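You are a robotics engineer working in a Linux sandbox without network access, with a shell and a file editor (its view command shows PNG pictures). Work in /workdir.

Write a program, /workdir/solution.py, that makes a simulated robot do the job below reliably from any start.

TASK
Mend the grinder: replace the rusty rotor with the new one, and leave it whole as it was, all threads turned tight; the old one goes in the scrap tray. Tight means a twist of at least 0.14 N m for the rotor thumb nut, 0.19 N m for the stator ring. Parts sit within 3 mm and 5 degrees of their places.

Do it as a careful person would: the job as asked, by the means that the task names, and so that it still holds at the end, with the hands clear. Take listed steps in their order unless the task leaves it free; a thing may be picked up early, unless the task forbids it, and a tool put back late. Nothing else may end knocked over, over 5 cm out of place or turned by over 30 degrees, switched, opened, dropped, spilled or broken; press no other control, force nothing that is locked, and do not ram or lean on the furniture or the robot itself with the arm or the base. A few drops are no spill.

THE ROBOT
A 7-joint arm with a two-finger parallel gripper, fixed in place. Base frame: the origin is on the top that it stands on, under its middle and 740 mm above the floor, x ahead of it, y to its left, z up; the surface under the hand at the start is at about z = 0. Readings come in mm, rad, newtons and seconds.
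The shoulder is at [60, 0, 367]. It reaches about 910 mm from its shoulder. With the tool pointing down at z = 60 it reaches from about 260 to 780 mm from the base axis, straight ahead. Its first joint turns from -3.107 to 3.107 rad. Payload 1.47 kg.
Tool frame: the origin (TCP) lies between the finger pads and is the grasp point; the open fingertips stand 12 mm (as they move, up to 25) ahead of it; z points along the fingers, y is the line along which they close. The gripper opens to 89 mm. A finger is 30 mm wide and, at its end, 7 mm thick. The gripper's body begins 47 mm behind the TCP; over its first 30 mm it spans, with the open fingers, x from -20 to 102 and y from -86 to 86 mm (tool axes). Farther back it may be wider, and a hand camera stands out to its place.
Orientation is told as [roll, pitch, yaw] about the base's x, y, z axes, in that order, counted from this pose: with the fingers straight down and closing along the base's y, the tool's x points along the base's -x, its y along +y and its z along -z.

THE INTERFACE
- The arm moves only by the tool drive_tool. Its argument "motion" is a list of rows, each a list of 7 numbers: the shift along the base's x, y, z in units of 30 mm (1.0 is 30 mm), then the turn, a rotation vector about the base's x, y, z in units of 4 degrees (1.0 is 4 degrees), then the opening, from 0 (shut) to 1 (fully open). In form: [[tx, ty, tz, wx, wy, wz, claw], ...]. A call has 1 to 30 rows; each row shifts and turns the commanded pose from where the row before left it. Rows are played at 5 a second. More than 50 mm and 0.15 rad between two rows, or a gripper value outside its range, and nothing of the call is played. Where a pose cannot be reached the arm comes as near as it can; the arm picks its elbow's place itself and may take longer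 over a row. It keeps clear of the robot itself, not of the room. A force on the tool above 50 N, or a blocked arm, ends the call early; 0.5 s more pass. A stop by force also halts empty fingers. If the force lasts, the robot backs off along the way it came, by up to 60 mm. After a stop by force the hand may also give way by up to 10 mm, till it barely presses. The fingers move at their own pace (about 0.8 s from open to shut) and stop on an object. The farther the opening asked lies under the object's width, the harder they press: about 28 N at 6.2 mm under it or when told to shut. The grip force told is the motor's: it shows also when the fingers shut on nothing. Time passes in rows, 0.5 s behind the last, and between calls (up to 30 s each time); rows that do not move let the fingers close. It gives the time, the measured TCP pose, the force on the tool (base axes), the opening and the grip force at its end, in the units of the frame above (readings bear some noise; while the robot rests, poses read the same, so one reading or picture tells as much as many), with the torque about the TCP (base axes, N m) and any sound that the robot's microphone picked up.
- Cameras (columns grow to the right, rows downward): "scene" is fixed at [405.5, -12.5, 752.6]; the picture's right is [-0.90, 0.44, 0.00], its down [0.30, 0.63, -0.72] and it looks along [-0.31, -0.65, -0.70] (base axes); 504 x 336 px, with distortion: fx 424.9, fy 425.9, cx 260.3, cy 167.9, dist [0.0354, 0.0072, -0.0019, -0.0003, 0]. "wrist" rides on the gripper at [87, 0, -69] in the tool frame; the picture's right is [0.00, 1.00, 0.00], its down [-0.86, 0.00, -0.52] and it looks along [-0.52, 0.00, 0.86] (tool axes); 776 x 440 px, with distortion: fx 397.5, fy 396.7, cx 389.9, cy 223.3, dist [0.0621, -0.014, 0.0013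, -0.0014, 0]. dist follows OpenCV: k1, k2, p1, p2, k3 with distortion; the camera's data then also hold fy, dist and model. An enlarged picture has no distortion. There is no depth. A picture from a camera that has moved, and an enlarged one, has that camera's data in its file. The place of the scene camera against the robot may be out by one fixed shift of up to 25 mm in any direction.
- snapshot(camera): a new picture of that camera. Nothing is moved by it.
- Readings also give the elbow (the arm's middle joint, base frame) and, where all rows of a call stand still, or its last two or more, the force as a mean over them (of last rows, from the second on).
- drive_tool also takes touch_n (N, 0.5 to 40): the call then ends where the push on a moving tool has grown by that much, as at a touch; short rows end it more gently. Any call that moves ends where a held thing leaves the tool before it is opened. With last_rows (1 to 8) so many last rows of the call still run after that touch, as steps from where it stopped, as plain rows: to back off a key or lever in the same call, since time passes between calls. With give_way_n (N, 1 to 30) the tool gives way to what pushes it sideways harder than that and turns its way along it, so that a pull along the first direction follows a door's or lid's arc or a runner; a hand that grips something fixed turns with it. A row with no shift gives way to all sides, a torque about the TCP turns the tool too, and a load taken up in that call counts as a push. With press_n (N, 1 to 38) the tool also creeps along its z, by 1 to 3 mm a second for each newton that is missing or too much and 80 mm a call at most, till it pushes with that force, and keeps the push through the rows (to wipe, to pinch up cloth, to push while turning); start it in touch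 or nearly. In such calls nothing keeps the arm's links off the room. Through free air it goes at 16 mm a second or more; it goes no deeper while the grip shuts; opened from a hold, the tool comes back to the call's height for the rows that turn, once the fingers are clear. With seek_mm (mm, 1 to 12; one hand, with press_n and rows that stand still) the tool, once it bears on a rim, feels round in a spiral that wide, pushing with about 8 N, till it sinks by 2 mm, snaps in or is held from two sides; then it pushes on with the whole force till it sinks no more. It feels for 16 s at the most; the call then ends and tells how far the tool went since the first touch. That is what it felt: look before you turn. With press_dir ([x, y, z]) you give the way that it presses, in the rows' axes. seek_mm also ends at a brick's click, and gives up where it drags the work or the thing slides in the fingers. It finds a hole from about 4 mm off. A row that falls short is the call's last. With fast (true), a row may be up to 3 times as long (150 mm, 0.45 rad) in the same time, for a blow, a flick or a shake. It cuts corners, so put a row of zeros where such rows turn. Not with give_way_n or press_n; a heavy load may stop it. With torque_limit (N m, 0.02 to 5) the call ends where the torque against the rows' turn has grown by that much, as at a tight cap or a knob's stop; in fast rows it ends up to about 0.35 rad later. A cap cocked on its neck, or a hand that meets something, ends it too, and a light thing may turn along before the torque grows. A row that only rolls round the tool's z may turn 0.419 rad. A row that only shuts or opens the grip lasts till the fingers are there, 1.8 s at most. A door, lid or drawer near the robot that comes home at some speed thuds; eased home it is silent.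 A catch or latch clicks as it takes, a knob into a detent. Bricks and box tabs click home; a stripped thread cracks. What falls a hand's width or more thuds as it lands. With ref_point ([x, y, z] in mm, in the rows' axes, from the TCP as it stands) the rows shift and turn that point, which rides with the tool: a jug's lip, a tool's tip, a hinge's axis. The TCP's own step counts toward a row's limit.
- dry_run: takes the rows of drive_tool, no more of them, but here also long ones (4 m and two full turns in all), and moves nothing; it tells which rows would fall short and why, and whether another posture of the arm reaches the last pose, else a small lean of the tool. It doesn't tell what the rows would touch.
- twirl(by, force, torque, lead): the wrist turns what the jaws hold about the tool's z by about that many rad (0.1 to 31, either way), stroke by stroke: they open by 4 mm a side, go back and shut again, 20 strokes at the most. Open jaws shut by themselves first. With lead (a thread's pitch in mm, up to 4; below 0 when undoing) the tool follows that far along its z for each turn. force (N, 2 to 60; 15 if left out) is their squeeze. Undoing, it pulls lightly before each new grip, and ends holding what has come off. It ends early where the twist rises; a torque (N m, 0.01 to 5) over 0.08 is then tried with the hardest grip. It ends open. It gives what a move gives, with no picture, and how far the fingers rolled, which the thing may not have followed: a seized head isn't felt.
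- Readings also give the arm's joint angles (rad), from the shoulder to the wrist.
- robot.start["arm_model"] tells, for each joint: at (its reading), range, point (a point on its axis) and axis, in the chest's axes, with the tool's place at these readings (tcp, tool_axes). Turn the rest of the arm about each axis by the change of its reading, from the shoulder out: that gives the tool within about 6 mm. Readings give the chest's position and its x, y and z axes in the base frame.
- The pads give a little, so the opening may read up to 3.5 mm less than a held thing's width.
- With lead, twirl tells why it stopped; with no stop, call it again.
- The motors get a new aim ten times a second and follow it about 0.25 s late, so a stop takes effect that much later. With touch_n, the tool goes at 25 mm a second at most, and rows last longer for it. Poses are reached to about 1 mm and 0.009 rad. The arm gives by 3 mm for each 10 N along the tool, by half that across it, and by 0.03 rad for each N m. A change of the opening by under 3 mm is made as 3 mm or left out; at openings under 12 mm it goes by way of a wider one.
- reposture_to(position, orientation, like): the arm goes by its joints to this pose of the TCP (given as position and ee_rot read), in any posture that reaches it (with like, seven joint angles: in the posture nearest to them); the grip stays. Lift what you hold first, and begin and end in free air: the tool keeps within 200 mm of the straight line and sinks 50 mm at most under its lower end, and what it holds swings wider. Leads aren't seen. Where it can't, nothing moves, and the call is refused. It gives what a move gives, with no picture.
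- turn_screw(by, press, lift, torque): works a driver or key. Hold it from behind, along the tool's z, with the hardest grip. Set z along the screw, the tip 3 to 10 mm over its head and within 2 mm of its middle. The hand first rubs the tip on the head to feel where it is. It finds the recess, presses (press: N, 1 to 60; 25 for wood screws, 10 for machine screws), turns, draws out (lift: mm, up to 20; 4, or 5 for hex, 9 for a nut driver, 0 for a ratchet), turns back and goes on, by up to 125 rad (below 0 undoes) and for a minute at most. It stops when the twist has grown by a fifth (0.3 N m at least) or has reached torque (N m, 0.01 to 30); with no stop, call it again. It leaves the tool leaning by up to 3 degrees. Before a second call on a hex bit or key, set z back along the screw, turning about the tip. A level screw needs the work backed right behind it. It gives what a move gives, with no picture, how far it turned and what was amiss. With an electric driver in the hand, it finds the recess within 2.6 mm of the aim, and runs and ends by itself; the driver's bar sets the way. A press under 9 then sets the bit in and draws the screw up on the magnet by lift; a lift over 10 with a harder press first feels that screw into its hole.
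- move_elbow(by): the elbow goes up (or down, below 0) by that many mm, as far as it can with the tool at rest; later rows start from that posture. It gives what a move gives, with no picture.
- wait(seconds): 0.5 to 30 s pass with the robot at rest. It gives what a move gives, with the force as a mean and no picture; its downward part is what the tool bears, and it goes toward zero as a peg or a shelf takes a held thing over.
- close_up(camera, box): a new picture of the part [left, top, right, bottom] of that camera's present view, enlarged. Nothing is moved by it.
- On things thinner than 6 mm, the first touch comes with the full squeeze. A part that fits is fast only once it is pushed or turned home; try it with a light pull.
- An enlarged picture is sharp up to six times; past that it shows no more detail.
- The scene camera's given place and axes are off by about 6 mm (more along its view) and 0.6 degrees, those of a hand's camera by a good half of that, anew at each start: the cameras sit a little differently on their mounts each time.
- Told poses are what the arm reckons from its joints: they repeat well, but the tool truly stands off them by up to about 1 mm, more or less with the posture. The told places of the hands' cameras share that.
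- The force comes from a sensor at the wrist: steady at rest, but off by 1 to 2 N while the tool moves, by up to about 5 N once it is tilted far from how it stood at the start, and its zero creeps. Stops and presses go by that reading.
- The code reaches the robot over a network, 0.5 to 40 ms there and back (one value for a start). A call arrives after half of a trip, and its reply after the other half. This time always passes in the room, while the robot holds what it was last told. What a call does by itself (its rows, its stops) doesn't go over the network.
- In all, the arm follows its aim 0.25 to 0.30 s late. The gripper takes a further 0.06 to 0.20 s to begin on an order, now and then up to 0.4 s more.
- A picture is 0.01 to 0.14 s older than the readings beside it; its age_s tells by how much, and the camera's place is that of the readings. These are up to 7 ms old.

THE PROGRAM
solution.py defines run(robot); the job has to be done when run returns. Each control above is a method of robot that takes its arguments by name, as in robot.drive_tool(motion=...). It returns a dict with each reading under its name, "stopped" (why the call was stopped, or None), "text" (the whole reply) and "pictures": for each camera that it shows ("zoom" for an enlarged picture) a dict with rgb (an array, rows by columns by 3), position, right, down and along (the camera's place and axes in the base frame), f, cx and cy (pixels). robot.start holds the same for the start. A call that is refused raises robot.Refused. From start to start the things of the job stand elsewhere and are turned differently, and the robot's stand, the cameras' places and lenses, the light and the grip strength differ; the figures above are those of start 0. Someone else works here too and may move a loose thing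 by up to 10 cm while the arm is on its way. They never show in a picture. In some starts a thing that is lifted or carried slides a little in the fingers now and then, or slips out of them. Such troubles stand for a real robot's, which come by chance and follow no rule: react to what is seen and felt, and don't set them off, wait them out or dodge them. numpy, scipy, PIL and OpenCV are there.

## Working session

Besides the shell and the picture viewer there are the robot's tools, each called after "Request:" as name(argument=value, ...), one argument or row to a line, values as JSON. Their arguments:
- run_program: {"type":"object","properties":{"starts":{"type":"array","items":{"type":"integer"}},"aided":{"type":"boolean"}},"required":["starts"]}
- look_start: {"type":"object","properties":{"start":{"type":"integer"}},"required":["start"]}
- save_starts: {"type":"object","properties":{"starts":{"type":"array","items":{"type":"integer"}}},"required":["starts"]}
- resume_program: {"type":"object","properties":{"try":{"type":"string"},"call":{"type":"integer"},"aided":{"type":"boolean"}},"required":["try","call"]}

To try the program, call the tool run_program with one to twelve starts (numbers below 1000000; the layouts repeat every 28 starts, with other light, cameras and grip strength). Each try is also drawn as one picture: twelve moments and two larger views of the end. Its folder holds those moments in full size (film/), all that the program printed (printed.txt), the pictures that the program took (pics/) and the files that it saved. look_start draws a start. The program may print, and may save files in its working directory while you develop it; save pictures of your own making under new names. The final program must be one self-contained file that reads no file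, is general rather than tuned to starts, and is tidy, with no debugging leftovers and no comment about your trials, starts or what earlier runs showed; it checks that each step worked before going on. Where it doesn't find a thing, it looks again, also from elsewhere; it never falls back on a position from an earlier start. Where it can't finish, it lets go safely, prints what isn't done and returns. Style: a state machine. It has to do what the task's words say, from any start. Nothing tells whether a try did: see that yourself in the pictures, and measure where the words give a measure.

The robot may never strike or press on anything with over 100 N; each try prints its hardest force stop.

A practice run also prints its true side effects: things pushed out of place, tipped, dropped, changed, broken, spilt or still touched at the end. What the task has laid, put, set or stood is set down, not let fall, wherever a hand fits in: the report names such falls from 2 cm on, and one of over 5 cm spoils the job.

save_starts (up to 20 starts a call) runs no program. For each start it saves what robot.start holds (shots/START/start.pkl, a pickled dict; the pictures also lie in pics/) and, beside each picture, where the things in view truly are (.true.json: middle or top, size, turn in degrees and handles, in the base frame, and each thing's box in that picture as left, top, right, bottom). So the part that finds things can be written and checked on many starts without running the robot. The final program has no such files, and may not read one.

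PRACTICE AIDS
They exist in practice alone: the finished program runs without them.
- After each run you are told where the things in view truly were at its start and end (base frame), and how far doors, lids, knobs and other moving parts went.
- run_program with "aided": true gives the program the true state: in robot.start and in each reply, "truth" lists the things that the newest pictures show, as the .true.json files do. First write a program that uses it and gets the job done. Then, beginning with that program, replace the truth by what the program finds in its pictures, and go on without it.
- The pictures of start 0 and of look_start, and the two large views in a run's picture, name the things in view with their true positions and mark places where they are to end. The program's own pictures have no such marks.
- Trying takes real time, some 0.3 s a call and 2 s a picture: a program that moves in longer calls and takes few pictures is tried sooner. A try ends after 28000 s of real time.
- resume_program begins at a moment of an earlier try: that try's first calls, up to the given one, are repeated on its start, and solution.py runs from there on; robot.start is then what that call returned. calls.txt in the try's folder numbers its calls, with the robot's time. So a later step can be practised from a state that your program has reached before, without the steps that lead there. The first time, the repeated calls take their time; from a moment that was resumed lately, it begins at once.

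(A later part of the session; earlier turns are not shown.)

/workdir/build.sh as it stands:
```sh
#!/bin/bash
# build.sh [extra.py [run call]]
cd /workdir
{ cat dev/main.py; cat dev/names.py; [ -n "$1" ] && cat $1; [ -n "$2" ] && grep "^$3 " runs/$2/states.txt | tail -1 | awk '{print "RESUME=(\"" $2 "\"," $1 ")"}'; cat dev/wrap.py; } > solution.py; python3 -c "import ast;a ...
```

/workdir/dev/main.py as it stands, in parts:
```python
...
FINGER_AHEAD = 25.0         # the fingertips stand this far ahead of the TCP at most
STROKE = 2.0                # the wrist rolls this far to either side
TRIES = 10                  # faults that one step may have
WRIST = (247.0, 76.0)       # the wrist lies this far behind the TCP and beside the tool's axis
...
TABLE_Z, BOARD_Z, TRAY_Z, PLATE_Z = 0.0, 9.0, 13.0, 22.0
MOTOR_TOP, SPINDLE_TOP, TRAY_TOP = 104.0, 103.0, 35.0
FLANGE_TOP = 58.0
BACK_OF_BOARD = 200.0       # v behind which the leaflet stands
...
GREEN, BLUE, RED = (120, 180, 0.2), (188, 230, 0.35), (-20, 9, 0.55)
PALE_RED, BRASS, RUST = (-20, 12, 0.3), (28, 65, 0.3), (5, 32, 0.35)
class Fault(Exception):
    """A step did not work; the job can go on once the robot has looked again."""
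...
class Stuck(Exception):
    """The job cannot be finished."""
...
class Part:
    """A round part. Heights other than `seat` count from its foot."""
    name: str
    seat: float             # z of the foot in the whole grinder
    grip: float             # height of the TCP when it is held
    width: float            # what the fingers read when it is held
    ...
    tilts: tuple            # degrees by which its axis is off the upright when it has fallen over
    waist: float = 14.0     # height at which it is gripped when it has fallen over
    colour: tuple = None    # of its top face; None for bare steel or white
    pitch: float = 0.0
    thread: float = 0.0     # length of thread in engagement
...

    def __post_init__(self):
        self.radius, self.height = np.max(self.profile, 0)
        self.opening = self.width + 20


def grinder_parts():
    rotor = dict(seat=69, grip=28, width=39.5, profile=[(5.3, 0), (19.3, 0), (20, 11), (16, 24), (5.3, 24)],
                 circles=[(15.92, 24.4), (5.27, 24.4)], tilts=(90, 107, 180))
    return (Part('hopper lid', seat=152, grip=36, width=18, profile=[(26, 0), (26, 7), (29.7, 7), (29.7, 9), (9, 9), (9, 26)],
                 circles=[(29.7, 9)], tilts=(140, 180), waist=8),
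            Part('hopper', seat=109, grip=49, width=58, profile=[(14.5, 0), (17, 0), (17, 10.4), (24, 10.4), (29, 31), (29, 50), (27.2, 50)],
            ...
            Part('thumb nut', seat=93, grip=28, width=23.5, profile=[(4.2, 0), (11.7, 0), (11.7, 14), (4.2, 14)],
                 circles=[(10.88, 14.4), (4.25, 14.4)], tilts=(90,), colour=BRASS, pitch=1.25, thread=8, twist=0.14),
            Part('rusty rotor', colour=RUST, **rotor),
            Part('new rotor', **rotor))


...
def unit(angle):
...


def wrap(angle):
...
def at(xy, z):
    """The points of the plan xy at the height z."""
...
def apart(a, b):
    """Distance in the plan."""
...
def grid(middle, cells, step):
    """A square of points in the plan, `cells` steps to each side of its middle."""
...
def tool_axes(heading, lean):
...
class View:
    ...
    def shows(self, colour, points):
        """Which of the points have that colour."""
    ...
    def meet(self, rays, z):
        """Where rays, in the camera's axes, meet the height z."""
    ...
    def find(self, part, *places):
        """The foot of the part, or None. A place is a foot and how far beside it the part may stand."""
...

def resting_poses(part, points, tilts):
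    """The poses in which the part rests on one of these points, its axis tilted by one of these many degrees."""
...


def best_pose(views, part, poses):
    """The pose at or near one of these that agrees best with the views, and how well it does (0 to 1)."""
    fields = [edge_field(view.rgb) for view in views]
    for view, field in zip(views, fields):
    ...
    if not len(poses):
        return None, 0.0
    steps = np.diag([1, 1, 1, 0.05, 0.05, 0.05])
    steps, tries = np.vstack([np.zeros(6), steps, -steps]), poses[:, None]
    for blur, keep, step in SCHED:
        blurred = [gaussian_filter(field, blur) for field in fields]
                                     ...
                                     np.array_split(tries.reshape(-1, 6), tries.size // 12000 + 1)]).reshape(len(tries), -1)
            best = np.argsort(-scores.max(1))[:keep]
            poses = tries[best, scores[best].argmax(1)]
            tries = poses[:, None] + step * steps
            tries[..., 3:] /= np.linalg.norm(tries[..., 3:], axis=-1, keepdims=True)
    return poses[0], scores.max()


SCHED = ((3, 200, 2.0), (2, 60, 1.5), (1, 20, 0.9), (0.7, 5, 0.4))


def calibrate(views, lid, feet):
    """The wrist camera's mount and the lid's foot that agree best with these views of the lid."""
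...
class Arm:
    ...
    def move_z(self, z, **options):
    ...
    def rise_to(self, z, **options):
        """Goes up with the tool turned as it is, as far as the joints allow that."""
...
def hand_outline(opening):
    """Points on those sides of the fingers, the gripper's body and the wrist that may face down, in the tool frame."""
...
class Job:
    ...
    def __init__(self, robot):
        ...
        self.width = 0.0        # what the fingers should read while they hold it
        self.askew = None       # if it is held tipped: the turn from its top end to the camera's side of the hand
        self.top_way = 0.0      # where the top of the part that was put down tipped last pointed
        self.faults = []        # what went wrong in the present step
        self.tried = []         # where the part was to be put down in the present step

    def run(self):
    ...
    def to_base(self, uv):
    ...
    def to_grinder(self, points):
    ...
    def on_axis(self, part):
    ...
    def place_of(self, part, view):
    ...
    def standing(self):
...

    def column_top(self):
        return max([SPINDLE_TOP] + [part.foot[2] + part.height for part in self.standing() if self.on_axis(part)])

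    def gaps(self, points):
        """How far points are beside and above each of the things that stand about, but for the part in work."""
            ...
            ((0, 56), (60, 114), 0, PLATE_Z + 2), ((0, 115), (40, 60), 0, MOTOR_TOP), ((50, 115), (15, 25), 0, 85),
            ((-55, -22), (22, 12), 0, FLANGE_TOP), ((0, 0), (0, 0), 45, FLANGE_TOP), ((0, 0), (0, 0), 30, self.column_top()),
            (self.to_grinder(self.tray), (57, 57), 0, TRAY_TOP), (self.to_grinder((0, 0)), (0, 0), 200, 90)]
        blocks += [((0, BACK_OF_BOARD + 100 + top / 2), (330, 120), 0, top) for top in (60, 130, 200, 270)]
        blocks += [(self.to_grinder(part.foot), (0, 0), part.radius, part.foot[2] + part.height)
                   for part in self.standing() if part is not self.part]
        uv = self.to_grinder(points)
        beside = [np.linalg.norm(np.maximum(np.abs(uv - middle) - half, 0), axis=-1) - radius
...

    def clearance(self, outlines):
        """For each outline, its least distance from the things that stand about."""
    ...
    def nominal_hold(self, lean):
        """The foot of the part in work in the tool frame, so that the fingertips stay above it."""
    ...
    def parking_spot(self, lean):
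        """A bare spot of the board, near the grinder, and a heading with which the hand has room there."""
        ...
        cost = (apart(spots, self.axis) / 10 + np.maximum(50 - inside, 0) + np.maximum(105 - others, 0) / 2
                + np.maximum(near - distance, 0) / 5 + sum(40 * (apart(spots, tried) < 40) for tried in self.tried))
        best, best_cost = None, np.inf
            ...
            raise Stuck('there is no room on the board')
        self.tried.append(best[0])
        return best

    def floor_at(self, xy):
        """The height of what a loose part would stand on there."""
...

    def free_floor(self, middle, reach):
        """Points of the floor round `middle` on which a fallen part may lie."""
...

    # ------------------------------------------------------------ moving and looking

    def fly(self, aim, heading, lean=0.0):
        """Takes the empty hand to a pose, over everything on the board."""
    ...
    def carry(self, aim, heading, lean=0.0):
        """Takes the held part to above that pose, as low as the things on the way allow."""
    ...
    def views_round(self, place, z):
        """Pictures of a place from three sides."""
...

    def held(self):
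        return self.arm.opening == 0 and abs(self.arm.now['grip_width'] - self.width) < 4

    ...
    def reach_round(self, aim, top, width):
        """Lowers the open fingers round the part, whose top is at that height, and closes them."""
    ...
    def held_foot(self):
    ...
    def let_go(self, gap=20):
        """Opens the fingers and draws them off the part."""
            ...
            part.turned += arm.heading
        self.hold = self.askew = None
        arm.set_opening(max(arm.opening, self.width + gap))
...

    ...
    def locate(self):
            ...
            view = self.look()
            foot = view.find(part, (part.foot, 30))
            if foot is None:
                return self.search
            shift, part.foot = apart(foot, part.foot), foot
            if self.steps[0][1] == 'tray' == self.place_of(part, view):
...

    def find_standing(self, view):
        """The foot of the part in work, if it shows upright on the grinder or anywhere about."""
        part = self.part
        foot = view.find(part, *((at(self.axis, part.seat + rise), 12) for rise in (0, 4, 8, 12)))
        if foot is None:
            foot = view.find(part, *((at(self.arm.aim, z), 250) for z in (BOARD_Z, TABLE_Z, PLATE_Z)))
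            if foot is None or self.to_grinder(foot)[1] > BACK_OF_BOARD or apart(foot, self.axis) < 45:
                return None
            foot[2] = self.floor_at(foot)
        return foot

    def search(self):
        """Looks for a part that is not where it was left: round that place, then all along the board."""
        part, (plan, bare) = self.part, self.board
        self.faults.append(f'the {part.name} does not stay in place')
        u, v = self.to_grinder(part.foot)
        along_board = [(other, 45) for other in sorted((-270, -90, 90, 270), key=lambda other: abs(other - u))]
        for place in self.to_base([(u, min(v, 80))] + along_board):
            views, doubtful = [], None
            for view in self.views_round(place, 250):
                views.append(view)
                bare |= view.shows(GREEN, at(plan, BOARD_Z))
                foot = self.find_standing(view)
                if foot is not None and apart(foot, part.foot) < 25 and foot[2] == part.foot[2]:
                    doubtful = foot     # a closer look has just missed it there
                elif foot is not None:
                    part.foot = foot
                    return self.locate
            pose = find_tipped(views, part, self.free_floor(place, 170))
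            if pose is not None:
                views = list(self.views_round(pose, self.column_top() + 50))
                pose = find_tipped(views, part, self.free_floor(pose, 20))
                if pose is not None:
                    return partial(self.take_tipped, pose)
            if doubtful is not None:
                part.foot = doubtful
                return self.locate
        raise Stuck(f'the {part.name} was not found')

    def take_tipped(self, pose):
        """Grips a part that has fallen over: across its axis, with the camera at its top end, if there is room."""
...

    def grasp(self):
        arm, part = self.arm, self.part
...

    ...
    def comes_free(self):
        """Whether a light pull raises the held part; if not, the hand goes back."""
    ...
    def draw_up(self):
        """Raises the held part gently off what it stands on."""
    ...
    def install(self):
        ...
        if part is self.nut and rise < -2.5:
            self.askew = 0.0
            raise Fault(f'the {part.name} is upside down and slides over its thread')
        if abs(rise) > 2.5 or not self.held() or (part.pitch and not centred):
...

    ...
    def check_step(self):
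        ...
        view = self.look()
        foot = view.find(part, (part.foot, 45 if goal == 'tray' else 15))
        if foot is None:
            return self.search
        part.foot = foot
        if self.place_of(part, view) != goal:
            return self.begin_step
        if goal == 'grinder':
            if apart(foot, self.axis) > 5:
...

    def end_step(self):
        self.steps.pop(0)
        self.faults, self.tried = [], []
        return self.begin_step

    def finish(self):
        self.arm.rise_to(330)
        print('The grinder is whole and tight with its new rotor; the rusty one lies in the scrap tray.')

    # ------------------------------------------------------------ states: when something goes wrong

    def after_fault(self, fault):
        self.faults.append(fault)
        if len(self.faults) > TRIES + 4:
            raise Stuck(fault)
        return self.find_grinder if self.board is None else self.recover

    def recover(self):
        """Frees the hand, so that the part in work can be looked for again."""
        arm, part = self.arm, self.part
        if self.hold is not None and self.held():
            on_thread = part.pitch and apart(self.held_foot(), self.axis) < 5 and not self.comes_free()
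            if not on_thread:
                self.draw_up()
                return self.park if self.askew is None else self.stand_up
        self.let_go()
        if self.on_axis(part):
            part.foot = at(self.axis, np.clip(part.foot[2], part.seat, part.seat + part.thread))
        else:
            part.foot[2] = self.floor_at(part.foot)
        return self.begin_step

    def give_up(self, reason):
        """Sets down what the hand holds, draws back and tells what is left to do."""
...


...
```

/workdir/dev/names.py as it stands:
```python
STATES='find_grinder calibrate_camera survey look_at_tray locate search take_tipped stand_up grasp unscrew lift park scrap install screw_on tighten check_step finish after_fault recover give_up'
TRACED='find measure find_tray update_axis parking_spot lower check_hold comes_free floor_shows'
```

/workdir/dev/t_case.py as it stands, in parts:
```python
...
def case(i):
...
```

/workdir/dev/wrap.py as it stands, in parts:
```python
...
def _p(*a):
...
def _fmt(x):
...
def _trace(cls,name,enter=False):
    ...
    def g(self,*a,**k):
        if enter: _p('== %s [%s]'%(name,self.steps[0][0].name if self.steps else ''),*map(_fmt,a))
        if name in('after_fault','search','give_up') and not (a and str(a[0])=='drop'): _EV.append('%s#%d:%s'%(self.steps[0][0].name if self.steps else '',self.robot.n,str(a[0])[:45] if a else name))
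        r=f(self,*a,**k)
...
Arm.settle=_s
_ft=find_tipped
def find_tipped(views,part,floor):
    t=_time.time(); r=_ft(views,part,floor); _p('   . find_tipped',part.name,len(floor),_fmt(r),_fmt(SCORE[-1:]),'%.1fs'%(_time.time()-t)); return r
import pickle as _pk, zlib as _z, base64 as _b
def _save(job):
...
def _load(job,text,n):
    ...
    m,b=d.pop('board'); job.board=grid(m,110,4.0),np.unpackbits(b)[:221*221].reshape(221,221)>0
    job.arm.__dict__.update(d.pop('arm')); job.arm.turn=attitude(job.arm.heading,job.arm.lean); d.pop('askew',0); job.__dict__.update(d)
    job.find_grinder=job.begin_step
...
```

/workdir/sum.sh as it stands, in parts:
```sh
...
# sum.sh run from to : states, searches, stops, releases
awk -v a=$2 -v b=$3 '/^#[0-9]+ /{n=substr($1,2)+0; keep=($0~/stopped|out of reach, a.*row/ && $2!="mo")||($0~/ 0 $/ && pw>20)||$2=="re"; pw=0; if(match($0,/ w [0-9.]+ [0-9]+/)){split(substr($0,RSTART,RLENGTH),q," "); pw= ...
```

```bash
cd /workdir && python3 - <<'EOF'
s=open('dev/main.py').read()
def rep(a,b,n=1):
    global s
    assert s.count(a)==n,(a,s.count(a)); s=s.replace(a,b)
def between(a,b,new):
    global s
    i=s.index(a); j=s.index(b,i); s=s[:i]+new+s[j:]
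rep("TRIES = 10 ","TRIES = 12 ")
rep("""    waist: float = 14.0     # height at which it is gripped when it has fallen over
""","""    waist: float = 14.0     # height at which it is gripped when it has fallen over
    likeness: float = 0.56  # how well its edges must agree with the pictures then
""")
rep("tilts=(140, 180), waist=8)","tilts=(140, 180), waist=8, likeness=0.7)")
rep("tilts=(90,), colour=BRASS,","tilts=(90,), likeness=0.62, colour=BRASS,")
rep("""        self.opening = self.width + 20
""","""        self.opening = self.width + 20

    def underside(self, upright):
        \"\"\"How far it reaches below its middle when the cosine of its tilt is `upright`.\"\"\"
        return max(r * np.sqrt(1 - upright ** 2) + (self.height / 2 - h) * upright for r, h in self.profile)
""")
between('def resting_poses(','def best_pose(','''def resting_poses(part, points):
    """The poses in which the part may have come to rest on these points."""
    axes = [(*np.sin(tilt) * unit(yaw), np.cos(tilt)) for tilt in np.radians((0, 25) + part.tilts)
            for yaw in np.linspace(0, 2 * np.pi, int(17.9 * np.sin(tilt)) + 1, endpoint=False)]
    return np.vstack([np.c_[points + [0, 0, part.underside(axis[2])], np.tile(axis, (len(points), 1))] for axis in axes])


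''')
rep("    for blur, keep, step in SCHED:","    for blur, keep, step in ((3, 200, 2.0), (2, 60, 1.5), (1, 20, 0.9), (0.7, 5, 0.4)):")
rep("SCHED = ((3, 200, 2.0), (2, 60, 1.5), (1, 20, 0.9), (0.7, 5, 0.4))\n\n\n","")
rep("""        self.askew = None       # if it is held tipped: the turn from its top end to the camera's side of the hand
        self.top_way = 0.0      # where the top of the part that was put down tipped last pointed
        self.faults = []        # what went wrong in the present step
        self.tried = []         # where the part was to be put down in the present step
""","""        self.tipped = None      # if it is held tipped: its tilt, and the turn from its top to the camera's side
        self.top_way = 0.0      # where the top of the part that was put down tipped last pointed
        self.faults = []        # of the present step: what went wrong,
        self.missed = []        # where a close look did not find the part,
        self.spots = []         # where it was to be put down,
        self.headings = []      # and how the hand was turned to take it when it had fallen
""")
rep("for tried in self.tried))","for tried in self.spots))")
rep("self.tried.append(best[0])","self.spots.append(best[0])")
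rep("self.faults, self.tried = [], []","self.faults, self.missed, self.spots, self.headings = [], [], [], []")
rep("self.hold = self.askew = None","self.hold = self.tipped = None")
rep("            self.askew = 0.0\n","            self.tipped = np.pi, 0.0\n")
between("    def column_top(self):","    def gaps(",'''    def others(self):
        return [part for part in self.standing() if part is not self.part]

    def column_top(self, parts=None):
        return max([SPINDLE_TOP] + [part.foot[2] + part.height for part in parts or self.standing() if self.on_axis(part)])

''')
rep("""        blocks += [(self.to_grinder(part.foot), (0, 0), part.radius, part.foot[2] + part.height)
                   for part in self.standing() if part is not self.part]
""","""        blocks += [(self.to_grinder(part.foot), (0, 0), r, part.foot[2] + h) for part in self.others() for r, h in part.profile]
""")
rep("((0, 0), (0, 0), 30, self.column_top()),","((0, 0), (0, 0), 5, SPINDLE_TOP),")
between("    def free_floor(","    # ------------------------------------------------------------ moving",'''    def resting_places(self, middle, reach):
        """Points round `middle` on which a fallen part may lie: those of the free floor, and those on the grinder."""
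        plan = grid(middle, int(reach / 5), 5.0).reshape(-1, 2)
        plan = plan[apart(plan, middle) < reach]
        floor = np.c_[plan, self.floor_at(plan)]
        free = np.all([apart(plan, part.foot) > part.radius + 8 for part in self.others()], 0)
        heights = np.arange(self.column_top(self.others()), FLANGE_TOP - 1, -9)[:6]
        return (floor[free & (self.clearance(floor[:, None] + [0, 0, 35]) > 0)],
                np.vstack([at(plan[apart(plan, self.axis) < 42], z) for z in heights]))

''')
rep("""            foot = view.find(part, (part.foot, 30))
            if foot is None:
                return self.search
""","""            foot = self.expect_part(view, 30)
""")
rep("""        foot = view.find(part, (part.foot, 45 if goal == 'tray' else 15))
        if foot is None:
            return self.search
        part.foot = foot
        if self.place_of(part, view) != goal:
            return self.begin_step
""","""        part.foot = foot = self.expect_part(view, 45 if goal == 'tray' else 15)
        if self.place_of(part, view) != goal:
            self.faults.append(f'the {part.name} does not get to the {goal}')
            return self.begin_step
""")
rep("    def held(self):",'''    def expect_part(self, view, reach):
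        """The foot of the part in work, which should stand within `reach` of where it was left."""
        foot = view.find(self.part, (self.part.foot, reach))
        if foot is None:
            self.missed.append(self.part.foot)
            raise Fault(f'the {self.part.name} is not where it was left')
        return foot

    def held(self):''')
between("    def find_standing(","    def grasp(self):",'''    def find_standing(self, view):
        """The foot of the part in work, if it shows upright on the grinder or anywhere about."""
        part = self.part
        foot = view.find(part, *((at(self.axis, part.seat + rise), 12) for rise in (0, 4, 8, 12)))
        if foot is None:
            foot = view.find(part, *((at(self.arm.aim, z), 250) for z in (BOARD_Z, TABLE_Z, PLATE_Z)))
            if foot is None or self.to_grinder(foot)[1] > BACK_OF_BOARD or apart(foot, self.axis) < 45:
                return None
            foot[2] = self.floor_at(foot)
        known = self.missed + [other.foot for other in self.others() if not self.on_axis(other)]
        return None if any(np.linalg.norm(foot - place) < 25 for place in known) else foot

    def find_fallen(self, views, place):
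        """The pose in which the part in work lies near that place, checked from close by, or None."""
        part = self.part
        guesses = [best_pose(views, part, resting_poses(part, points)) for points in self.resting_places(place, 170)]
        for score, guess in sorted(guesses, key=lambda guess: -guess[0]):
            if score > part.likeness - 0.07:
                near = at(grid(guess, 3, 5.0).reshape(-1, 2), guess[2] - part.underside(guess[5]))
                z = max(self.column_top(self.others()), guess[2] + part.underside(-guess[5])) + 50
                score, pose = best_pose(list(self.views_round(guess, z)), part, np.vstack([guess, resting_poses(part, near)]))
                self.arm.rise_to(250)
                if score > part.likeness:
                    return pose
        return None

    def search(self):
        """Looks for the part from high up: round the place where it was last, then all along the board."""
        part, (plan, bare) = self.part, self.board
        u, v = self.to_grinder(part.foot)
        along_board = [(other, 45) for other in sorted((-270, -90, 90, 270), key=lambda other: abs(other - u))]
        self.arm.rise_to(250)
        for place in self.to_base([(u, min(v, 80))] + along_board):
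            views = []
            for view in self.views_round(place, 250):
                views.append(view)
                bare |= view.shows(GREEN, at(plan, BOARD_Z))
                if (foot := self.find_standing(view)) is not None:
                    part.foot = foot
                    return self.locate
            if (pose := self.find_fallen(views, place)) is not None:
                return partial(self.take_fallen, pose)
        if not self.missed:
            raise Stuck(f'the {part.name} was not found')
        self.missed = []
        return self.search

    def grips(self, pose):
        """Ways to take the part in that pose from above: cost, heading, turn from the part's top, TCP and width."""
        part, bearing = self.part, self.arm.bearing(pose)
        yaw, slope = np.arctan2(pose[4], pose[3]), np.hypot(*pose[3:5])
        height, rise, width = part.waist, 8, 2 * part.radius
        if pose[5] > 0.75:
            height, rise, width = part.grip - FINGER_AHEAD, FINGER_AHEAD + 15 * slope, part.width
        across, lengthwise = pose[:3] + pose[3:] * (height - part.height / 2) + [0, 0, rise], pose[:3] + [0, 0, 8]
        across[2], lengthwise[2] = np.maximum([across[2], lengthwise[2]], part.foot[2] + FINGER_AHEAD + 3)
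        if slope < 0.25:
            return [(abs(roll) / 3, bearing - roll, 0.0, across, width) for roll in np.arange(-2.7, 2.8, 0.3)]
        ways = [(0, 0.0, across, width), (1, np.pi, across, width)]
        if slope > 0.9:
            ways += [(2 if slope > 0.98 else 9, askew, lengthwise, part.height) for askew in (-np.pi / 2, np.pi / 2)]
        return [(cost + 3 * abs(off), bearing - np.clip(wrap(bearing - yaw - askew) + off, -2.85, 2.85), askew, aim, width)
                for cost, askew, aim, width in ways for off in (0, -0.2, 0.2)]

    def take_fallen(self, pose):
        """Grips a part that has fallen: across its axis, with the camera at its top end, if there is room."""
        arm, part = self.arm, self.part
        if part is self.nut and pose[5] < 0.75 and pose[3:] @ (*unit(self.top_way), 3) < 0:     # its ends look alike
            pose[3:] *= -1
        part.foot = at(pose, max(pose[2] - part.underside(pose[5]), self.floor_at(pose)))
        if self.steps[0][1] == 'tray' and self.floor_at(pose) == TRAY_Z > part.foot[2] - 5:
            return self.end_step
        if apart(pose, self.axis) < 2 and pose[5] > 0.995:
            return self.locate
        grips = self.grips(pose)
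        room = self.clearance(np.array([aim + hand_outline(width + 16) @ tool_axes(heading, 0).T
                                        for _, heading, _, aim, width in grips]))
        costs = [cost + 5 * np.sum(np.cos(np.subtract(self.headings, heading)) > 0.9) for cost, heading, *_ in grips]
        _, heading, askew, aim, width = grips[np.argmin(costs + np.maximum(4 - room, 0))]
        self.headings.append(heading)
        arm.opening, top = width + 16, pose[2] + part.underside(-pose[5])
        self.fly(at(aim, max(top + 70, self.column_top() + 45)), heading)
        self.reach_round(aim, top + 5, width)
        self.hold, self.tipped = arm.axes.T @ (part.foot - aim), (np.arccos(pose[5]), askew)
        self.draw_up()
        return self.stand_up

    def stand_up(self):
        """Leans the hand till the tipped part is nearly upright, and lets it settle on the board.

        A part that is held the wrong way for that is laid down where there is room to take it anew.
        """
        arm, part, (tilt, askew) = self.arm, self.part, self.tipped
        lean = 0.0 if tilt < 0.3 else min(tilt, 1.3 if part.radius > 25 else 1.2)
        foot, heading = self.parking_spot(lean)
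        aim, bearing = foot - tool_axes(heading, lean) @ self.nominal_hold(lean), arm.bearing(foot)
        self.carry(aim, bearing - np.clip(wrap(bearing - heading - askew), -2.8, 2.8))
        if lean and not askew:
            self.carry(aim, heading, lean)
        if not arm.move_z(BOARD_Z + 15, step=3, touch_n=3) or not self.held():
            raise Fault(f'the {part.name} did not come down on the board')
        self.let_go()
        part.foot, self.top_way = foot, heading
        return self.locate

''')
rep("""        return None, 0.0
    steps""","""        return 0.0, None
    steps""")
rep("    return poses[0], scores.max()","    return scores.max(), poses[0]")
rep('"""The pose at or near one of these that agrees best with the views, and how well it does (0 to 1)."""','"""How well (0 to 1) the best pose at or near one of these agrees with the views, and that pose."""')
between("    def finish(self):","    def give_up(",'''    def finish(self):
        with suppress(Fault):
            self.arm.rise_to(330)
        print('The grinder is whole and tight with its new rotor; the rusty one lies in the scrap tray.')

    # ------------------------------------------------------------ states: when something goes wrong

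    def after_fault(self, fault):
        self.faults.append(fault)
        if len(self.faults) > TRIES + (0 if self.hold is None else 3):
            raise Stuck(fault)
        return self.find_grinder if self.board is None else self.recover

    def recover(self):
        """Frees the hand, so that the part in work can be taken anew."""
        part = self.part
        if self.hold is None or not self.held():
            self.let_go()
            return self.search
        if part.pitch and apart(self.held_foot(), self.axis) < 5 and not self.comes_free():
            self.let_go()
            part.foot = at(self.axis, np.clip(part.foot[2], part.seat, part.seat + part.thread))
            return self.locate
        self.draw_up()
        return self.park if self.tipped is None else self.stand_up

''')
open('dev/main.py','w').write(s)
w=open('dev/wrap.py').read()
i=w.index('_ft=find_tipped'); j=w.index('import pickle as _pk')
w=w[:i]+'''_ft=best_pose
def best_pose(views,part,poses):
    t=_time.time(); r=_ft(views,part,poses); _p('   . best_pose',part.name,len(poses),_fmt(r),'%.1fs'%(_time.time()-t)); return r
'''+w[j:]
w=w.replace("name in('after_fault','search','give_up')","name in('after_fault','give_up')").replace("d.pop('askew',0); ","")
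open('dev/wrap.py','w').write(w)
EOF
sed -i 's/take_tipped/take_fallen/' dev/names.py; sed -i 's/take_t|/take_f|/; s/find_tipped/best_pose|DROP/' sum.sh
cat > dev/t_all.py <<'EOF'
exec(open('/workdir/dev/t_case.py').read())
from multiprocessing import Pool
def one(i):
    c,vs,job,part=case(i); mid=np.mean([v.meet(np.array([[0,0,1.]]),30)[0] for v in vs],0)
    out='%2d %-11s d%3.0f tilt %3.0f'%(i,part.name,apart(mid,c['truth'][0]),c['truth'][1])
    for pts in job.resting_places(mid,170):
        t=time.time(); s,pose=best_pose(vs,part,resting_poses(part,pts))
        if pose is not None: out+=' | %.2f err %5.1f tilt %3.0f ax %3.0f z %3.0f %.0fs'%(s,np.linalg.norm(pose[:3]-c['truth'][0]),np.degrees(np.arccos(pose[5])),apart(pose,job.axis),pose[2],time.time()-t)
    return out
if __name__=='__main__':
    with Pool(2) as p:
        for r in p.imap(one,[0,2,4,6,8,9,27,28,30,32,33,36,38,40,42,43,44,46,47,49]): print(r,flush=True)
EOF
OMP_NUM_THREADS=1 python3 dev/t_all.py
```

```text
 0 thumb nut   d  4 tilt  90 | 0.72 err   1.0 tilt  89 ax 308 z  21 2s
 2 new rotor   d 32 tilt 180 | 0.91 err   1.9 tilt 178 ax 300 z  20 5s
 4 new rotor   d  6 tilt  90 | 0.61 err   1.1 tilt  90 ax 271 z  29 5s
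 6 stator ring d121 tilt  90 | 0.63 err   2.1 tilt  90 ax 126 z  37 7s | 0.31 err 123.3 tilt 175 ax  44 z 121 5s
 8 hopper      d 15 tilt  74 | 0.73 err   0.5 tilt  74 ax 107 z  36 9s | 0.42 err 108.3 tilt 176 ax   5 z  72 6s
 9 hopper      d 93 tilt  74 | 0.64 err   0.6 tilt  75 ax 107 z  36 8s | 0.45 err 109.7 tilt 177 ax   3 z  71 6s
27 hopper lid  d240 tilt 142 | 0.48 err  87.5 tilt   8 ax 158 z  35 3s | 0.46 err 254.9 tilt   7 ax   6 z 119 2s
28 hopper lid  d177 tilt 142 | 0.57 err 100.6 tilt 140 ax 139 z  34 4s | 0.37 err 249.9 tilt 176 ax   4 z 119 3s
30 hopper lid  d 10 tilt 142 | 0.87 err   1.8 tilt 144 ax 234 z  23 4s
32 hopper      d 98 tilt 169 | 0.68 err   5.2 tilt 177 ax 115 z  36 8s | 0.66 err 126.5 tilt 176 ax   1 z  92 6s
33 hopper      d 21 tilt 169 | 0.68 err   4.1 tilt 176 ax 114 z  36 9s | 0.57 err 130.8 tilt 177 ax   0 z 101 6s
36 hopper      d173 tilt 169 | 0.43 err 214.3 tilt  73 ax 296 z  36 10s
38 hopper lid  d 85 tilt 142 | 0.89 err   2.9 tilt 144 ax 158 z  21 4s | 0.60 err 205.6 tilt 176 ax   1 z 155 3s
40 hopper      d 41 tilt  74 | 0.69 err   1.9 tilt  74 ax 147 z  34 9s | 0.56 err 157.2 tilt 174 ax   2 z  95 6s
42 stator ring d312 tilt 180 | 0.27 err 260.8 tilt 102 ax  69 z  49 8s | 0.30 err 217.6 tilt  14 ax  16 z  91 5s
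43 stator ring d260 tilt 180 | 0.32 err 417.9 tilt 107 ax 249 z  42 7s | 0.37 err 214.3 tilt  18 ax  14 z  93 5s
44 stator ring d302 tilt 180 | 0.28 err 415.1 tilt  80 ax 244 z  39 7s | 0.30 err 215.0 tilt  12 ax  15 z  88 5s
46 hopper      d 44 tilt  74 | 0.57 err   3.2 tilt  74 ax 109 z  33 9s | 0.59 err 128.6 tilt 179 ax   2 z  99 6s
47 hopper      d 27 tilt  74 | 0.59 err   2.3 tilt  74 ax 109 z  34 9s | 0.58 err 124.1 tilt 177 ax   1 z  94 6s
49 hopper      d172 tilt  74 | 0.53 err   3.3 tilt  71 ax 110 z  33 10s
```

```bash
cd /workdir && python3 - <<'EOF'
s=open('dev/main.py').read()
def rep(a,b,n=1):
    global s
    assert s.count(a)==n,(a,s.count(a)); s=s.replace(a,b)
rep("((0, 0), (0, 0), 5, SPINDLE_TOP),","((0, 0), (0, 0), 30, self.column_top()),")
rep("""        if apart(pose, self.axis) < 2 and pose[5] > 0.995:
            return self.locate
""","")
rep('''def best_pose(views, part, poses):
    """How well (0 to 1) the best pose at or near one of these agrees with the views, and that pose."""
''','''def best_pose(views, part, poses, spindle):
    """How well (0 to 1) the best pose at or near one of these agrees with the views, and that pose.

    Poses in line with the spindle are left out, since the grinder's own rims agree with them.
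    """
''')
rep("""            best = np.argsort(-scores.max(1))[:keep]
""","""            scores *= (apart(tries, spindle) > 9) | (np.abs(tries[..., 5]) < 0.97)
            best = np.argsort(-scores.max(1))[:keep]
""")
rep("""        guesses = [best_pose(views, part, resting_poses(part, points)) for points in self.resting_places(place, 170)]
""","""        guesses = [best_pose(views, part, resting_poses(part, points), self.axis)
                   for points in self.resting_places(place, 170)]
""")
rep("""                score, pose = best_pose(list(self.views_round(guess, z)), part, np.vstack([guess, resting_poses(part, near)]))
                self.arm.rise_to(250)
                if score > part.likeness:
                    return pose
""","""                views = list(self.views_round(guess, z))
                score, pose = best_pose(views, part, np.vstack([guess, resting_poses(part, near)]), self.axis)
                if score > part.likeness:
                    return pose
                self.arm.rise_to(250)
""")
open('dev/main.py','w').write(s)
EOF
sed -i 's/def best_pose(views,part,poses):/def best_pose(views,part,poses,ax):/; s/_ft(views,part,poses)/_ft(views,part,poses,ax)/' dev/wrap.py
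sed -i 's/resting_poses(part,pts))/resting_poses(part,pts),job.axis)/; s/\[0,2,4,6,8,9,27,28,30,32,33,36,38,40,42,43,44,46,47,49\]/[9,32,38,40,46,47]/' dev/t_all.py; OMP_NUM_THREADS=1 python3 dev/t_all.py; ./build.sh dev/x_inject.py
```

```text
 9 hopper      d 93 tilt  74 | 0.64 err   0.6 tilt  75 ax 107 z  36 8s | 0.35 err 110.3 tilt  74 ax   5 z  76 6s
32 hopper      d 98 tilt 169 | 0.68 err   5.2 tilt 177 ax 115 z  36 8s | 0.54 err 118.5 tilt 166 ax   9 z  91 6s
38 hopper lid  d 85 tilt 142 | 0.89 err   2.9 tilt 144 ax 158 z  21 4s | 0.51 err 216.7 tilt  19 ax   1 z 170 3s
40 hopper      d 41 tilt  74 | 0.69 err   1.9 tilt  74 ax 147 z  34 9s | 0.45 err 163.9 tilt  15 ax   9 z  99 6s
46 hopper      d 44 tilt  74 | 0.57 err   3.2 tilt  74 ax 109 z  33 9s | 0.49 err 118.2 tilt 166 ax   9 z  91 6s
47 hopper      d 27 tilt  74 | 0.59 err   2.3 tilt  74 ax 109 z  34 9s | 0.45 err 118.9 tilt  22 ax   9 z  94 6s
```

Request:
run_program(
  starts=[15,16,18,19],
  aided=true,
)

```text
start 15: the program ran to its end; ended at 1132 s after 694 calls; force stops 0; side effects: none; picture: runs/032_start15/film.png
truly, at the start (base frame, mm): new rotor middle [245.0, -277.0, 21.0], turned -130.0 degrees; grinder hopper middle [280.0, -475.0, 134.0], turned 90.0 degrees; hopper lid middle [280.0, -475.0, 165.0], turned 90.0 degrees; stator ring middle [280.0, -475.0, 89.0], turned 90.0 degrees; scrap top [255.0, -745.0, 13.0], turned 90.0 degrees
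truly, at the end (base frame, mm): new rotor middle [274.0, -394.0, 21.0], turned -136.0 degrees; grinder hopper middle [304.0, -627.0, 34.0], turned 88.0 degrees; hopper lid middle [192.0, -596.0, 22.0], turned 88.0 degrees; rotor thumb nut middle [143.0, -676.0, 16.0], turned 116.0 degrees; stator ring middle [176.0, -355.0, 39.0], turned -24.0 degrees; rusty rotor middle [252.0, -728.0, 25.0], turned 105.0 degrees; scrap top [255.0, -745.0, 13.0], turned 90.0 degrees; colloid grinder middle [223.0, -482.0, 56.0], turned 90.0 degrees; grinder kit board middle [235.0, -475.0, 5.0], turned 90.0 degrees
Not finished: the fingers met something on their way round the new rotor. Still to do: new rotor to the grinder; thumb nut to the grinder; stator ring to the grinder; hopper to the grinder; hopper lid to the grinder
t 1132 stator ring#184:the stator ring is not where it was left; thumb nut#398:the thumb nut is not where it was left; thumb nut#440:the thumb nut is not where it was left; new rotor#556:the new rotor is not

start 16: the program ran to its end; ended at 261 s after 147 calls; force stops 0; side effects: wc hopper on the floor; picture: runs/032_start16/film.png
truly, at the start (base frame, mm): new rotor middle [323.0, 362.0, 21.0], turned 5.0 degrees; grinder hopper middle [425.0, 330.0, 134.0], turned 180.0 degrees; hopper lid middle [425.0, 330.0, 165.0], turned 180.0 degrees; stator ring middle [425.0, 330.0, 89.0], turned 180.0 degrees; scrap top [695.0, 305.0, 13.0], turned 180.0 degrees; grinder leaflet middle [460.0, -32.0, 133.0], turned -173.0 degrees; colloid grinder middle [432.0, 273.0, 56.0], turned 180.0 degrees; grinder kit board middle [425.0, 285.0, 5.0], turned 180.0 degrees
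truly, at the end (base frame, mm): new rotor middle [323.0, 362.0, 21.0], turned 5.0 degrees; grinder hopper middle [207.0, 1090.0, -713.0], turned 91.0 degrees; hopper lid middle [546.0, 290.0, 22.0], turned 179.0 degrees; rotor thumb nut middle [425.0, 330.0, 100.0], turned 180.0 degrees; stator ring middle [425.0, 330.0, 89.0], turned 180.0 degrees; scrap top [695.0, 305.0, 13.0], turned 180.0 degrees; colloid grinder middle [432.0, 273.0, 56.0], turned 180.0 degrees
Not finished: the hopper was not found. Still to do: hopper to the board; stator ring to the board; thumb nut to the board; rusty rotor to the tray; new rotor to the grinder; thumb nut to the grinder; stator ring to the grinder; hopper to the grinder; hopper lid to the grinder
t 261 hopper#146:the hopper was not found

start 18: the program ran to its end; ended at 1324 s after 654 calls; force stops 0; side effects: none; picture: runs/032_start18/film.png
truly, at the start (base frame, mm): new rotor middle [238.0, -295.0, 21.0], turned 71.0 degrees; grinder hopper middle [280.0, -475.0, 134.0], turned 90.0 degrees; hopper lid middle [280.0, -475.0, 165.0], turned 90.0 degrees; stator ring middle [280.0, -475.0, 89.0], turned 90.0 degrees; scrap top [255.0, -745.0, 13.0], turned 90.0 degrees; colloid grinder middle [223.0, -482.0, 56.0], turned 90.0 degrees; grinder kit board middle [235.0, -475.0, 5.0], turned 90.0 degrees
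truly, at the end (base frame, mm): new rotor middle [238.0, -295.0, 21.0], turned 71.0 degrees; grinder hopper middle [176.0, -370.0, 34.0], turned 49.0 degrees; hopper lid middle [259.0, -608.0, 22.0], turned 84.0 degrees; rotor thumb nut middle [280.0, -475.0, 100.0], turned 90.0 degrees; stator ring middle [308.0, -348.0, 38.0], turned -180.0 degrees; rusty rotor middle [280.0, -475.0, 81.0], turned 90.0 degrees; scrap top [255.0, -745.0, 13.0], turned 90.0 degrees; colloid grinder middle [223.0, -482.0, 56.0], turned 90.0 degrees; scrap tray middle [255.0, -745.0, 22.0], turned 90.0 degrees; grinder kit board middle [235.0, -475.0, 5.0], turned 90.0 degrees; grinder leaflet middle [-84.0, -514.0, 133.0], turned 81.0 degrees
Not finished: the stator ring is not where it was left. Still to do: stator ring to the board; thumb nut to the board; rusty rotor to the tray; new rotor to the grinder; thumb nut to the grinder; stator ring to the grinder; hopper to the grinder; hopper lid to the grinder
t 1324 hopper lid#75:the hopper lid is not where it was left; hopper lid#110:the hopper lid is not where it was left; hopper lid#140:stopped in row 13: the held thing left the to; stator ring#278:the stator

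start 19: the program ran to its end; ended at 982 s after 581 calls; force stops 0; side effects: none; picture: runs/032_start19/film.png
truly, at the start (base frame, mm): new rotor middle [366.0, 57.0, 21.0], turned 152.0 degrees; grinder hopper middle [534.0, -67.0, 134.0], turned 135.0 degrees; hopper lid middle [534.0, -67.0, 165.0], turned 135.0 degrees; stator ring middle [534.0, -67.0, 89.0], turned 135.0 degrees; scrap top [707.0, -276.0, 13.0], turned 135.0 degrees; colloid grinder middle [499.0, -112.0, 56.0], turned 135.0 degrees; grinder kit board middle [502.0, -99.0, 5.0], turned 135.0 degrees
truly, at the end (base frame, mm): new rotor middle [366.0, 57.0, 21.0], turned 152.0 degrees; grinder hopper middle [461.0, 20.0, 34.0], turned 113.0 degrees; hopper lid middle [639.0, -124.0, 22.0], turned 166.0 degrees; rotor thumb nut middle [414.0, 133.0, 16.0], turned -82.0 degrees; stator ring middle [588.0, -253.0, 39.0], turned -131.0 degrees; rusty rotor middle [347.0, 222.0, 28.0], turned -81.0 degrees; scrap top [707.0, -276.0, 13.0], turned 135.0 degrees; scrap tray middle [707.0, -276.0, 22.0], turned 135.0 degrees; colloid grinder middle [499.0, -112.0, 56.0], turned 135.0 degrees; grinder kit board middle [502.0, -99.0, 5.0], turned 135.0 degrees; grinder leaflet middle [369.0, -388.0, 133.0], turned 148.0 degrees
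Not finished: the rusty rotor was not found. Still to do: rusty rotor to the tray; new rotor to the grinder; thumb nut to the grinder; stator ring to the grinder; hopper to the grinder; hopper lid to the grinder
t 982 hopper lid#53:the fingers met something on their way round ; hopper lid#69:the fingers met something on their way round ; hopper lid#84:the fingers met something on their way round ; hopper lid#96:the
```

```bash
cd /workdir && for s in 15 18 19; do echo "--- $s"; grep -E "DROP|best_pose|^== (take_f|after_f|stand_up)" runs/032_start$s/log.txt | sed -E 's/   \. best_pose [a-z ]+[0-9]+ / bp /; s/ [0-9.]+s$//; s/([0-9])\.[0-9]+(, [-0-9]+\.[0-9]+, [0-9]+\.[0-9]+, -?[01]\.)/\1\2/' | cut -c1-110 | awk '!/ bp \(0\.[0-4]/' | head -42; done
```

```text
--- 15
DROP hopper lid from [-22.  -8.] 172 to [-23.  -9.] 172.0 tilt 0
== after_fault [hopper lid] drop
 bp (0.86, [288, -498.0, 172.0, 0.02, 0.0, 1.0])
 bp (0.79, [288, -498.0, 172.0, 0.02, 0.0, 1.0])
== take_fallen [hopper lid] [288, -498.0, 172.0, 0.02, 0.0, 1.0]
== stand_up [hopper lid]
DROP hopper from [-104.  -40.] 71 to [-104.  -40.] 34.0 tilt 0
== after_fault [hopper] drop
DROP stator ring from [ 69. -27.] 120 to [126. -28.] 38.0 tilt 90
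== after_fault [stator ring] drop
 bp (0.60, [308, -350.02, 38.0, 0.0, 1.0, 0.0])
 bp (0.55, [308, -349.52, 38.0, 0.0, 1.0, 0.04])
== after_fault [stator ring] the stator ring is not where it was left
 bp (0.55, [309, -349.06, 36.9, -0.0, 1.0, 0.02])
 bp (0.56, [308, -349.56, 37.63, -0.0, 1.0, 0.03])
 bp (0.65, [309, -349.66, 37.1, 0.0, 1.0, 0.03])
 bp (0.55, [308, -349.66, 38.5, 0.0, 1.0, 0.01])
 bp (0.60, [308, -350.26, 36.7, -0.03, 1.0, 0.02])
 bp (0.56, [308, -349.76, 38.43, 0.0, 1.0, 0.02])
== take_fallen [stator ring] [308, -349.76, 38.43, 0.0, 1.0, 0.02]
== stand_up [stator ring]
DROP thumb nut from [ 28. -13.] 116 to [115. -32.] 21.0 tilt 90
== after_fault [thumb nut] drop
 bp (0.71, [313, -359.74, 19.6, 0.03, -1.0, -0.02])
 bp (0.66, [312, -359.74, 20.06, -0.05, 1.0, 0.0])
== take_fallen [thumb nut] [312, -359.74, 20.06, -0.05, 1.0, 0.0]
== stand_up [thumb nut]
== after_fault [thumb nut] the thumb nut is not where it was left
 bp (0.71, [360, -370.63, 18.7, 0.54, 0.84, 0.0])
 bp (0.75, [360, -370.63, 20.7, 0.52, 0.85, 0.03])
== take_fallen [thumb nut] [360, -370.63, 20.7, 0.52, 0.85, 0.03]
== stand_up [thumb nut]
== after_fault [thumb nut] the thumb nut is not where it was left
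 bp (0.70, [338, -289.79, 19.2, 0.26, 0.96, 0.0])
 bp (0.70, [338, -289.79, 20.7, 0.27, 0.96, 0.04])
== take_fallen [thumb nut] [338, -289.79, 20.7, 0.27, 0.96, 0.04]
== stand_up [thumb nut]
DROP rusty rotor from [-98.   1.] 75 to [-99.   1.] 21.0 tilt 0
== after_fault [rusty rotor] drop
DROP new rotor from [82.  8.] 99 to [81.  6.] 21.0 tilt 0
== after_fault [new rotor] drop
== after_fault [new rotor] the new rotor is not where it was left
--- 18
DROP hopper lid from [-76. -26.] 172 to [-143.  -47.] 24.0 tilt 142
== after_fault [hopper lid] drop
 bp (0.88, [327, -616.45, 21.83, -0.44, 0.41, -0.8])
 bp (0.51, [282, -474.45, 167.27, -0.21, -0.12, 0.97])
 bp (0.89, [327, -616.45, 22.66, -0.41, 0.4, -0.82])
== take_fallen [hopper lid] [327, -616.45, 22.66, -0.41, 0.4, -0.82]
== stand_up [hopper lid]
== after_fault [hopper lid] the hopper lid is not where it was left
 bp (0.86, [323, -344.17, 23.53, -0.12, -0.52, -0.84])
 bp (0.55, [278, -474.17, 168.77, 0.24, 0.07, 0.97])
 bp (0.87, [322, -344.57, 22.86, -0.14, -0.54, -0.83])
== take_fallen [hopper lid] [322, -344.57, 22.86, -0.14, -0.54, -0.83]
== stand_up [hopper lid]
== after_fault [hopper lid] the hopper lid is not where it was left
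 bp (0.85, [339, -299.17, 21.63, -0.24, -0.55, -0.8])
 bp (0.85, [340, -299.17, 22.95, -0.2, -0.54, -0.82])
== take_fallen [hopper lid] [340, -299.17, 22.95, -0.2, -0.54, -0.82]
== stand_up [hopper lid]
== after_fault [hopper lid] stopped in row 13: the held thing left the tool; the commanded pose is now the mea
DROP hopper from [-95.  55.] 117 to [-147.   86.] 36.0 tilt 74
== after_fault [hopper] drop
 bp (0.63, [193, -619.83, 34.59, -0.86, -0.43, 0.27])
 bp (0.65, [194, -620.23, 35.69, -0.86, -0.43, 0.27])
== take_fallen [hopper] [194, -620.23, 35.69, -0.86, -0.43, 0.27]
== stand_up [hopper]
DROP stator ring from [ 69. -28.] 113 to [126. -28.] 38.0 tilt 90
== after_fault [stator ring] drop
== after_fault [stator ring] the stator ring is not where it was left
== after_fault [stator ring] the stator ring is not where it was left
== after_fault [stator ring] the stator ring is not where it was left
 bp (0.52, [309, -346.84, 36.5, 0.02, 1.0, 0.0])
 bp (0.53, [307, -347.84, 38.0, 0.0, 1.0, 0.05])
== after_fault [stator ring] the stator ring is not where it was left
== after_fault [stator ring] the stator ring is not where it was left
== after_fault [stator ring] the fingers missed the stator ring
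 bp (0.52, [308, -346.5, 35.6, 0.02, -1.0, 0.06])
 bp (0.53, [307, -347.5, 37.8, -0.0, 1.0, 0.04])
 bp (0.60, [308, -347.42, 38.0, -0.0, 1.0, 0.02])
 bp (0.53, [308, -347.42, 38.0, -0.0, 1.0, 0.03])
 bp (0.63, [307, -347.42, 38.4, -0.0, 1.0, 0.02])
 bp (0.52, [308, -347.42, 38.23, 0.0, 1.0, 0.03])
== after_fault [stator ring] the stator ring is not where it was left
--- 19
DROP hopper lid from [-69.  19.] 172 to [-90.  28.] 25.0 tilt 8
== after_fault [hopper lid] drop
== after_fault [hopper lid] the fingers met something on their way round the hopper lid
== after_fault [hopper lid] the fingers met something on their way round the hopper lid
== after_fault [hopper lid] the fingers met something on their way round the hopper lid
== after_fault [hopper lid] the fingers met something on their way round the hopper lid
== after_fault [hopper lid] the fingers met something on their way round the hopper lid
== after_fault [hopper lid] the fingers met something on their way round the hopper lid
== after_fault [hopper lid] the fingers met something on their way round the hopper lid
== after_fault [hopper lid] the fingers met something on their way round the hopper lid
== after_fault [hopper lid] the fingers met something on their way round the hopper lid
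== after_fault [hopper lid] the fingers met something on their way round the hopper lid
== after_fault [hopper lid] the fingers met something on their way round the hopper lid
DROP hopper from [-61.  35.] 132 to [-100.   29.] 36.0 tilt 74
== after_fault [hopper] drop
 bp (0.56, [579, -156.31, 34.09, 0.78, -0.55, 0.29])
 bp (0.71, [578, -155.31, 36.37, 0.77, -0.57, 0.29])
== take_fallen [hopper] [578, -155.31, 36.37, 0.77, -0.57, 0.29]
== stand_up [hopper]
DROP thumb nut from [124. -48.] 72 to [123. -49.] 16.0 tilt 0
== after_fault [thumb nut] drop
DROP rusty rotor from [-38.  -4.] 116 to [-99. 126.] 21.0 tilt 180
== after_fault [rusty rotor] drop
 bp (0.66, [506, -222.93, 15.5, -0.06, 0.0, -1.0])
 bp (0.77, [509, -221.83, 21.0, -0.06, 0.03, -1.0])
== take_fallen [rusty rotor] [509, -221.83, 21.0, -0.06, 0.03, -1.0]
== stand_up [rusty rotor]
== after_fault [rusty rotor] the rusty rotor is not where it was left
 bp (0.50, [332, 196.31, 24.43, 0.81, -0.5, -0.31])
 bp (0.61, [331, 197.31, 28.62, 0.81, -0.52, -0.29])
== take_fallen [rusty rotor] [331, 197.31, 28.62, 0.81, -0.52, -0.29]
== stand_up [rusty rotor]
== after_fault [rusty rotor] the rusty rotor is not where it was left
```

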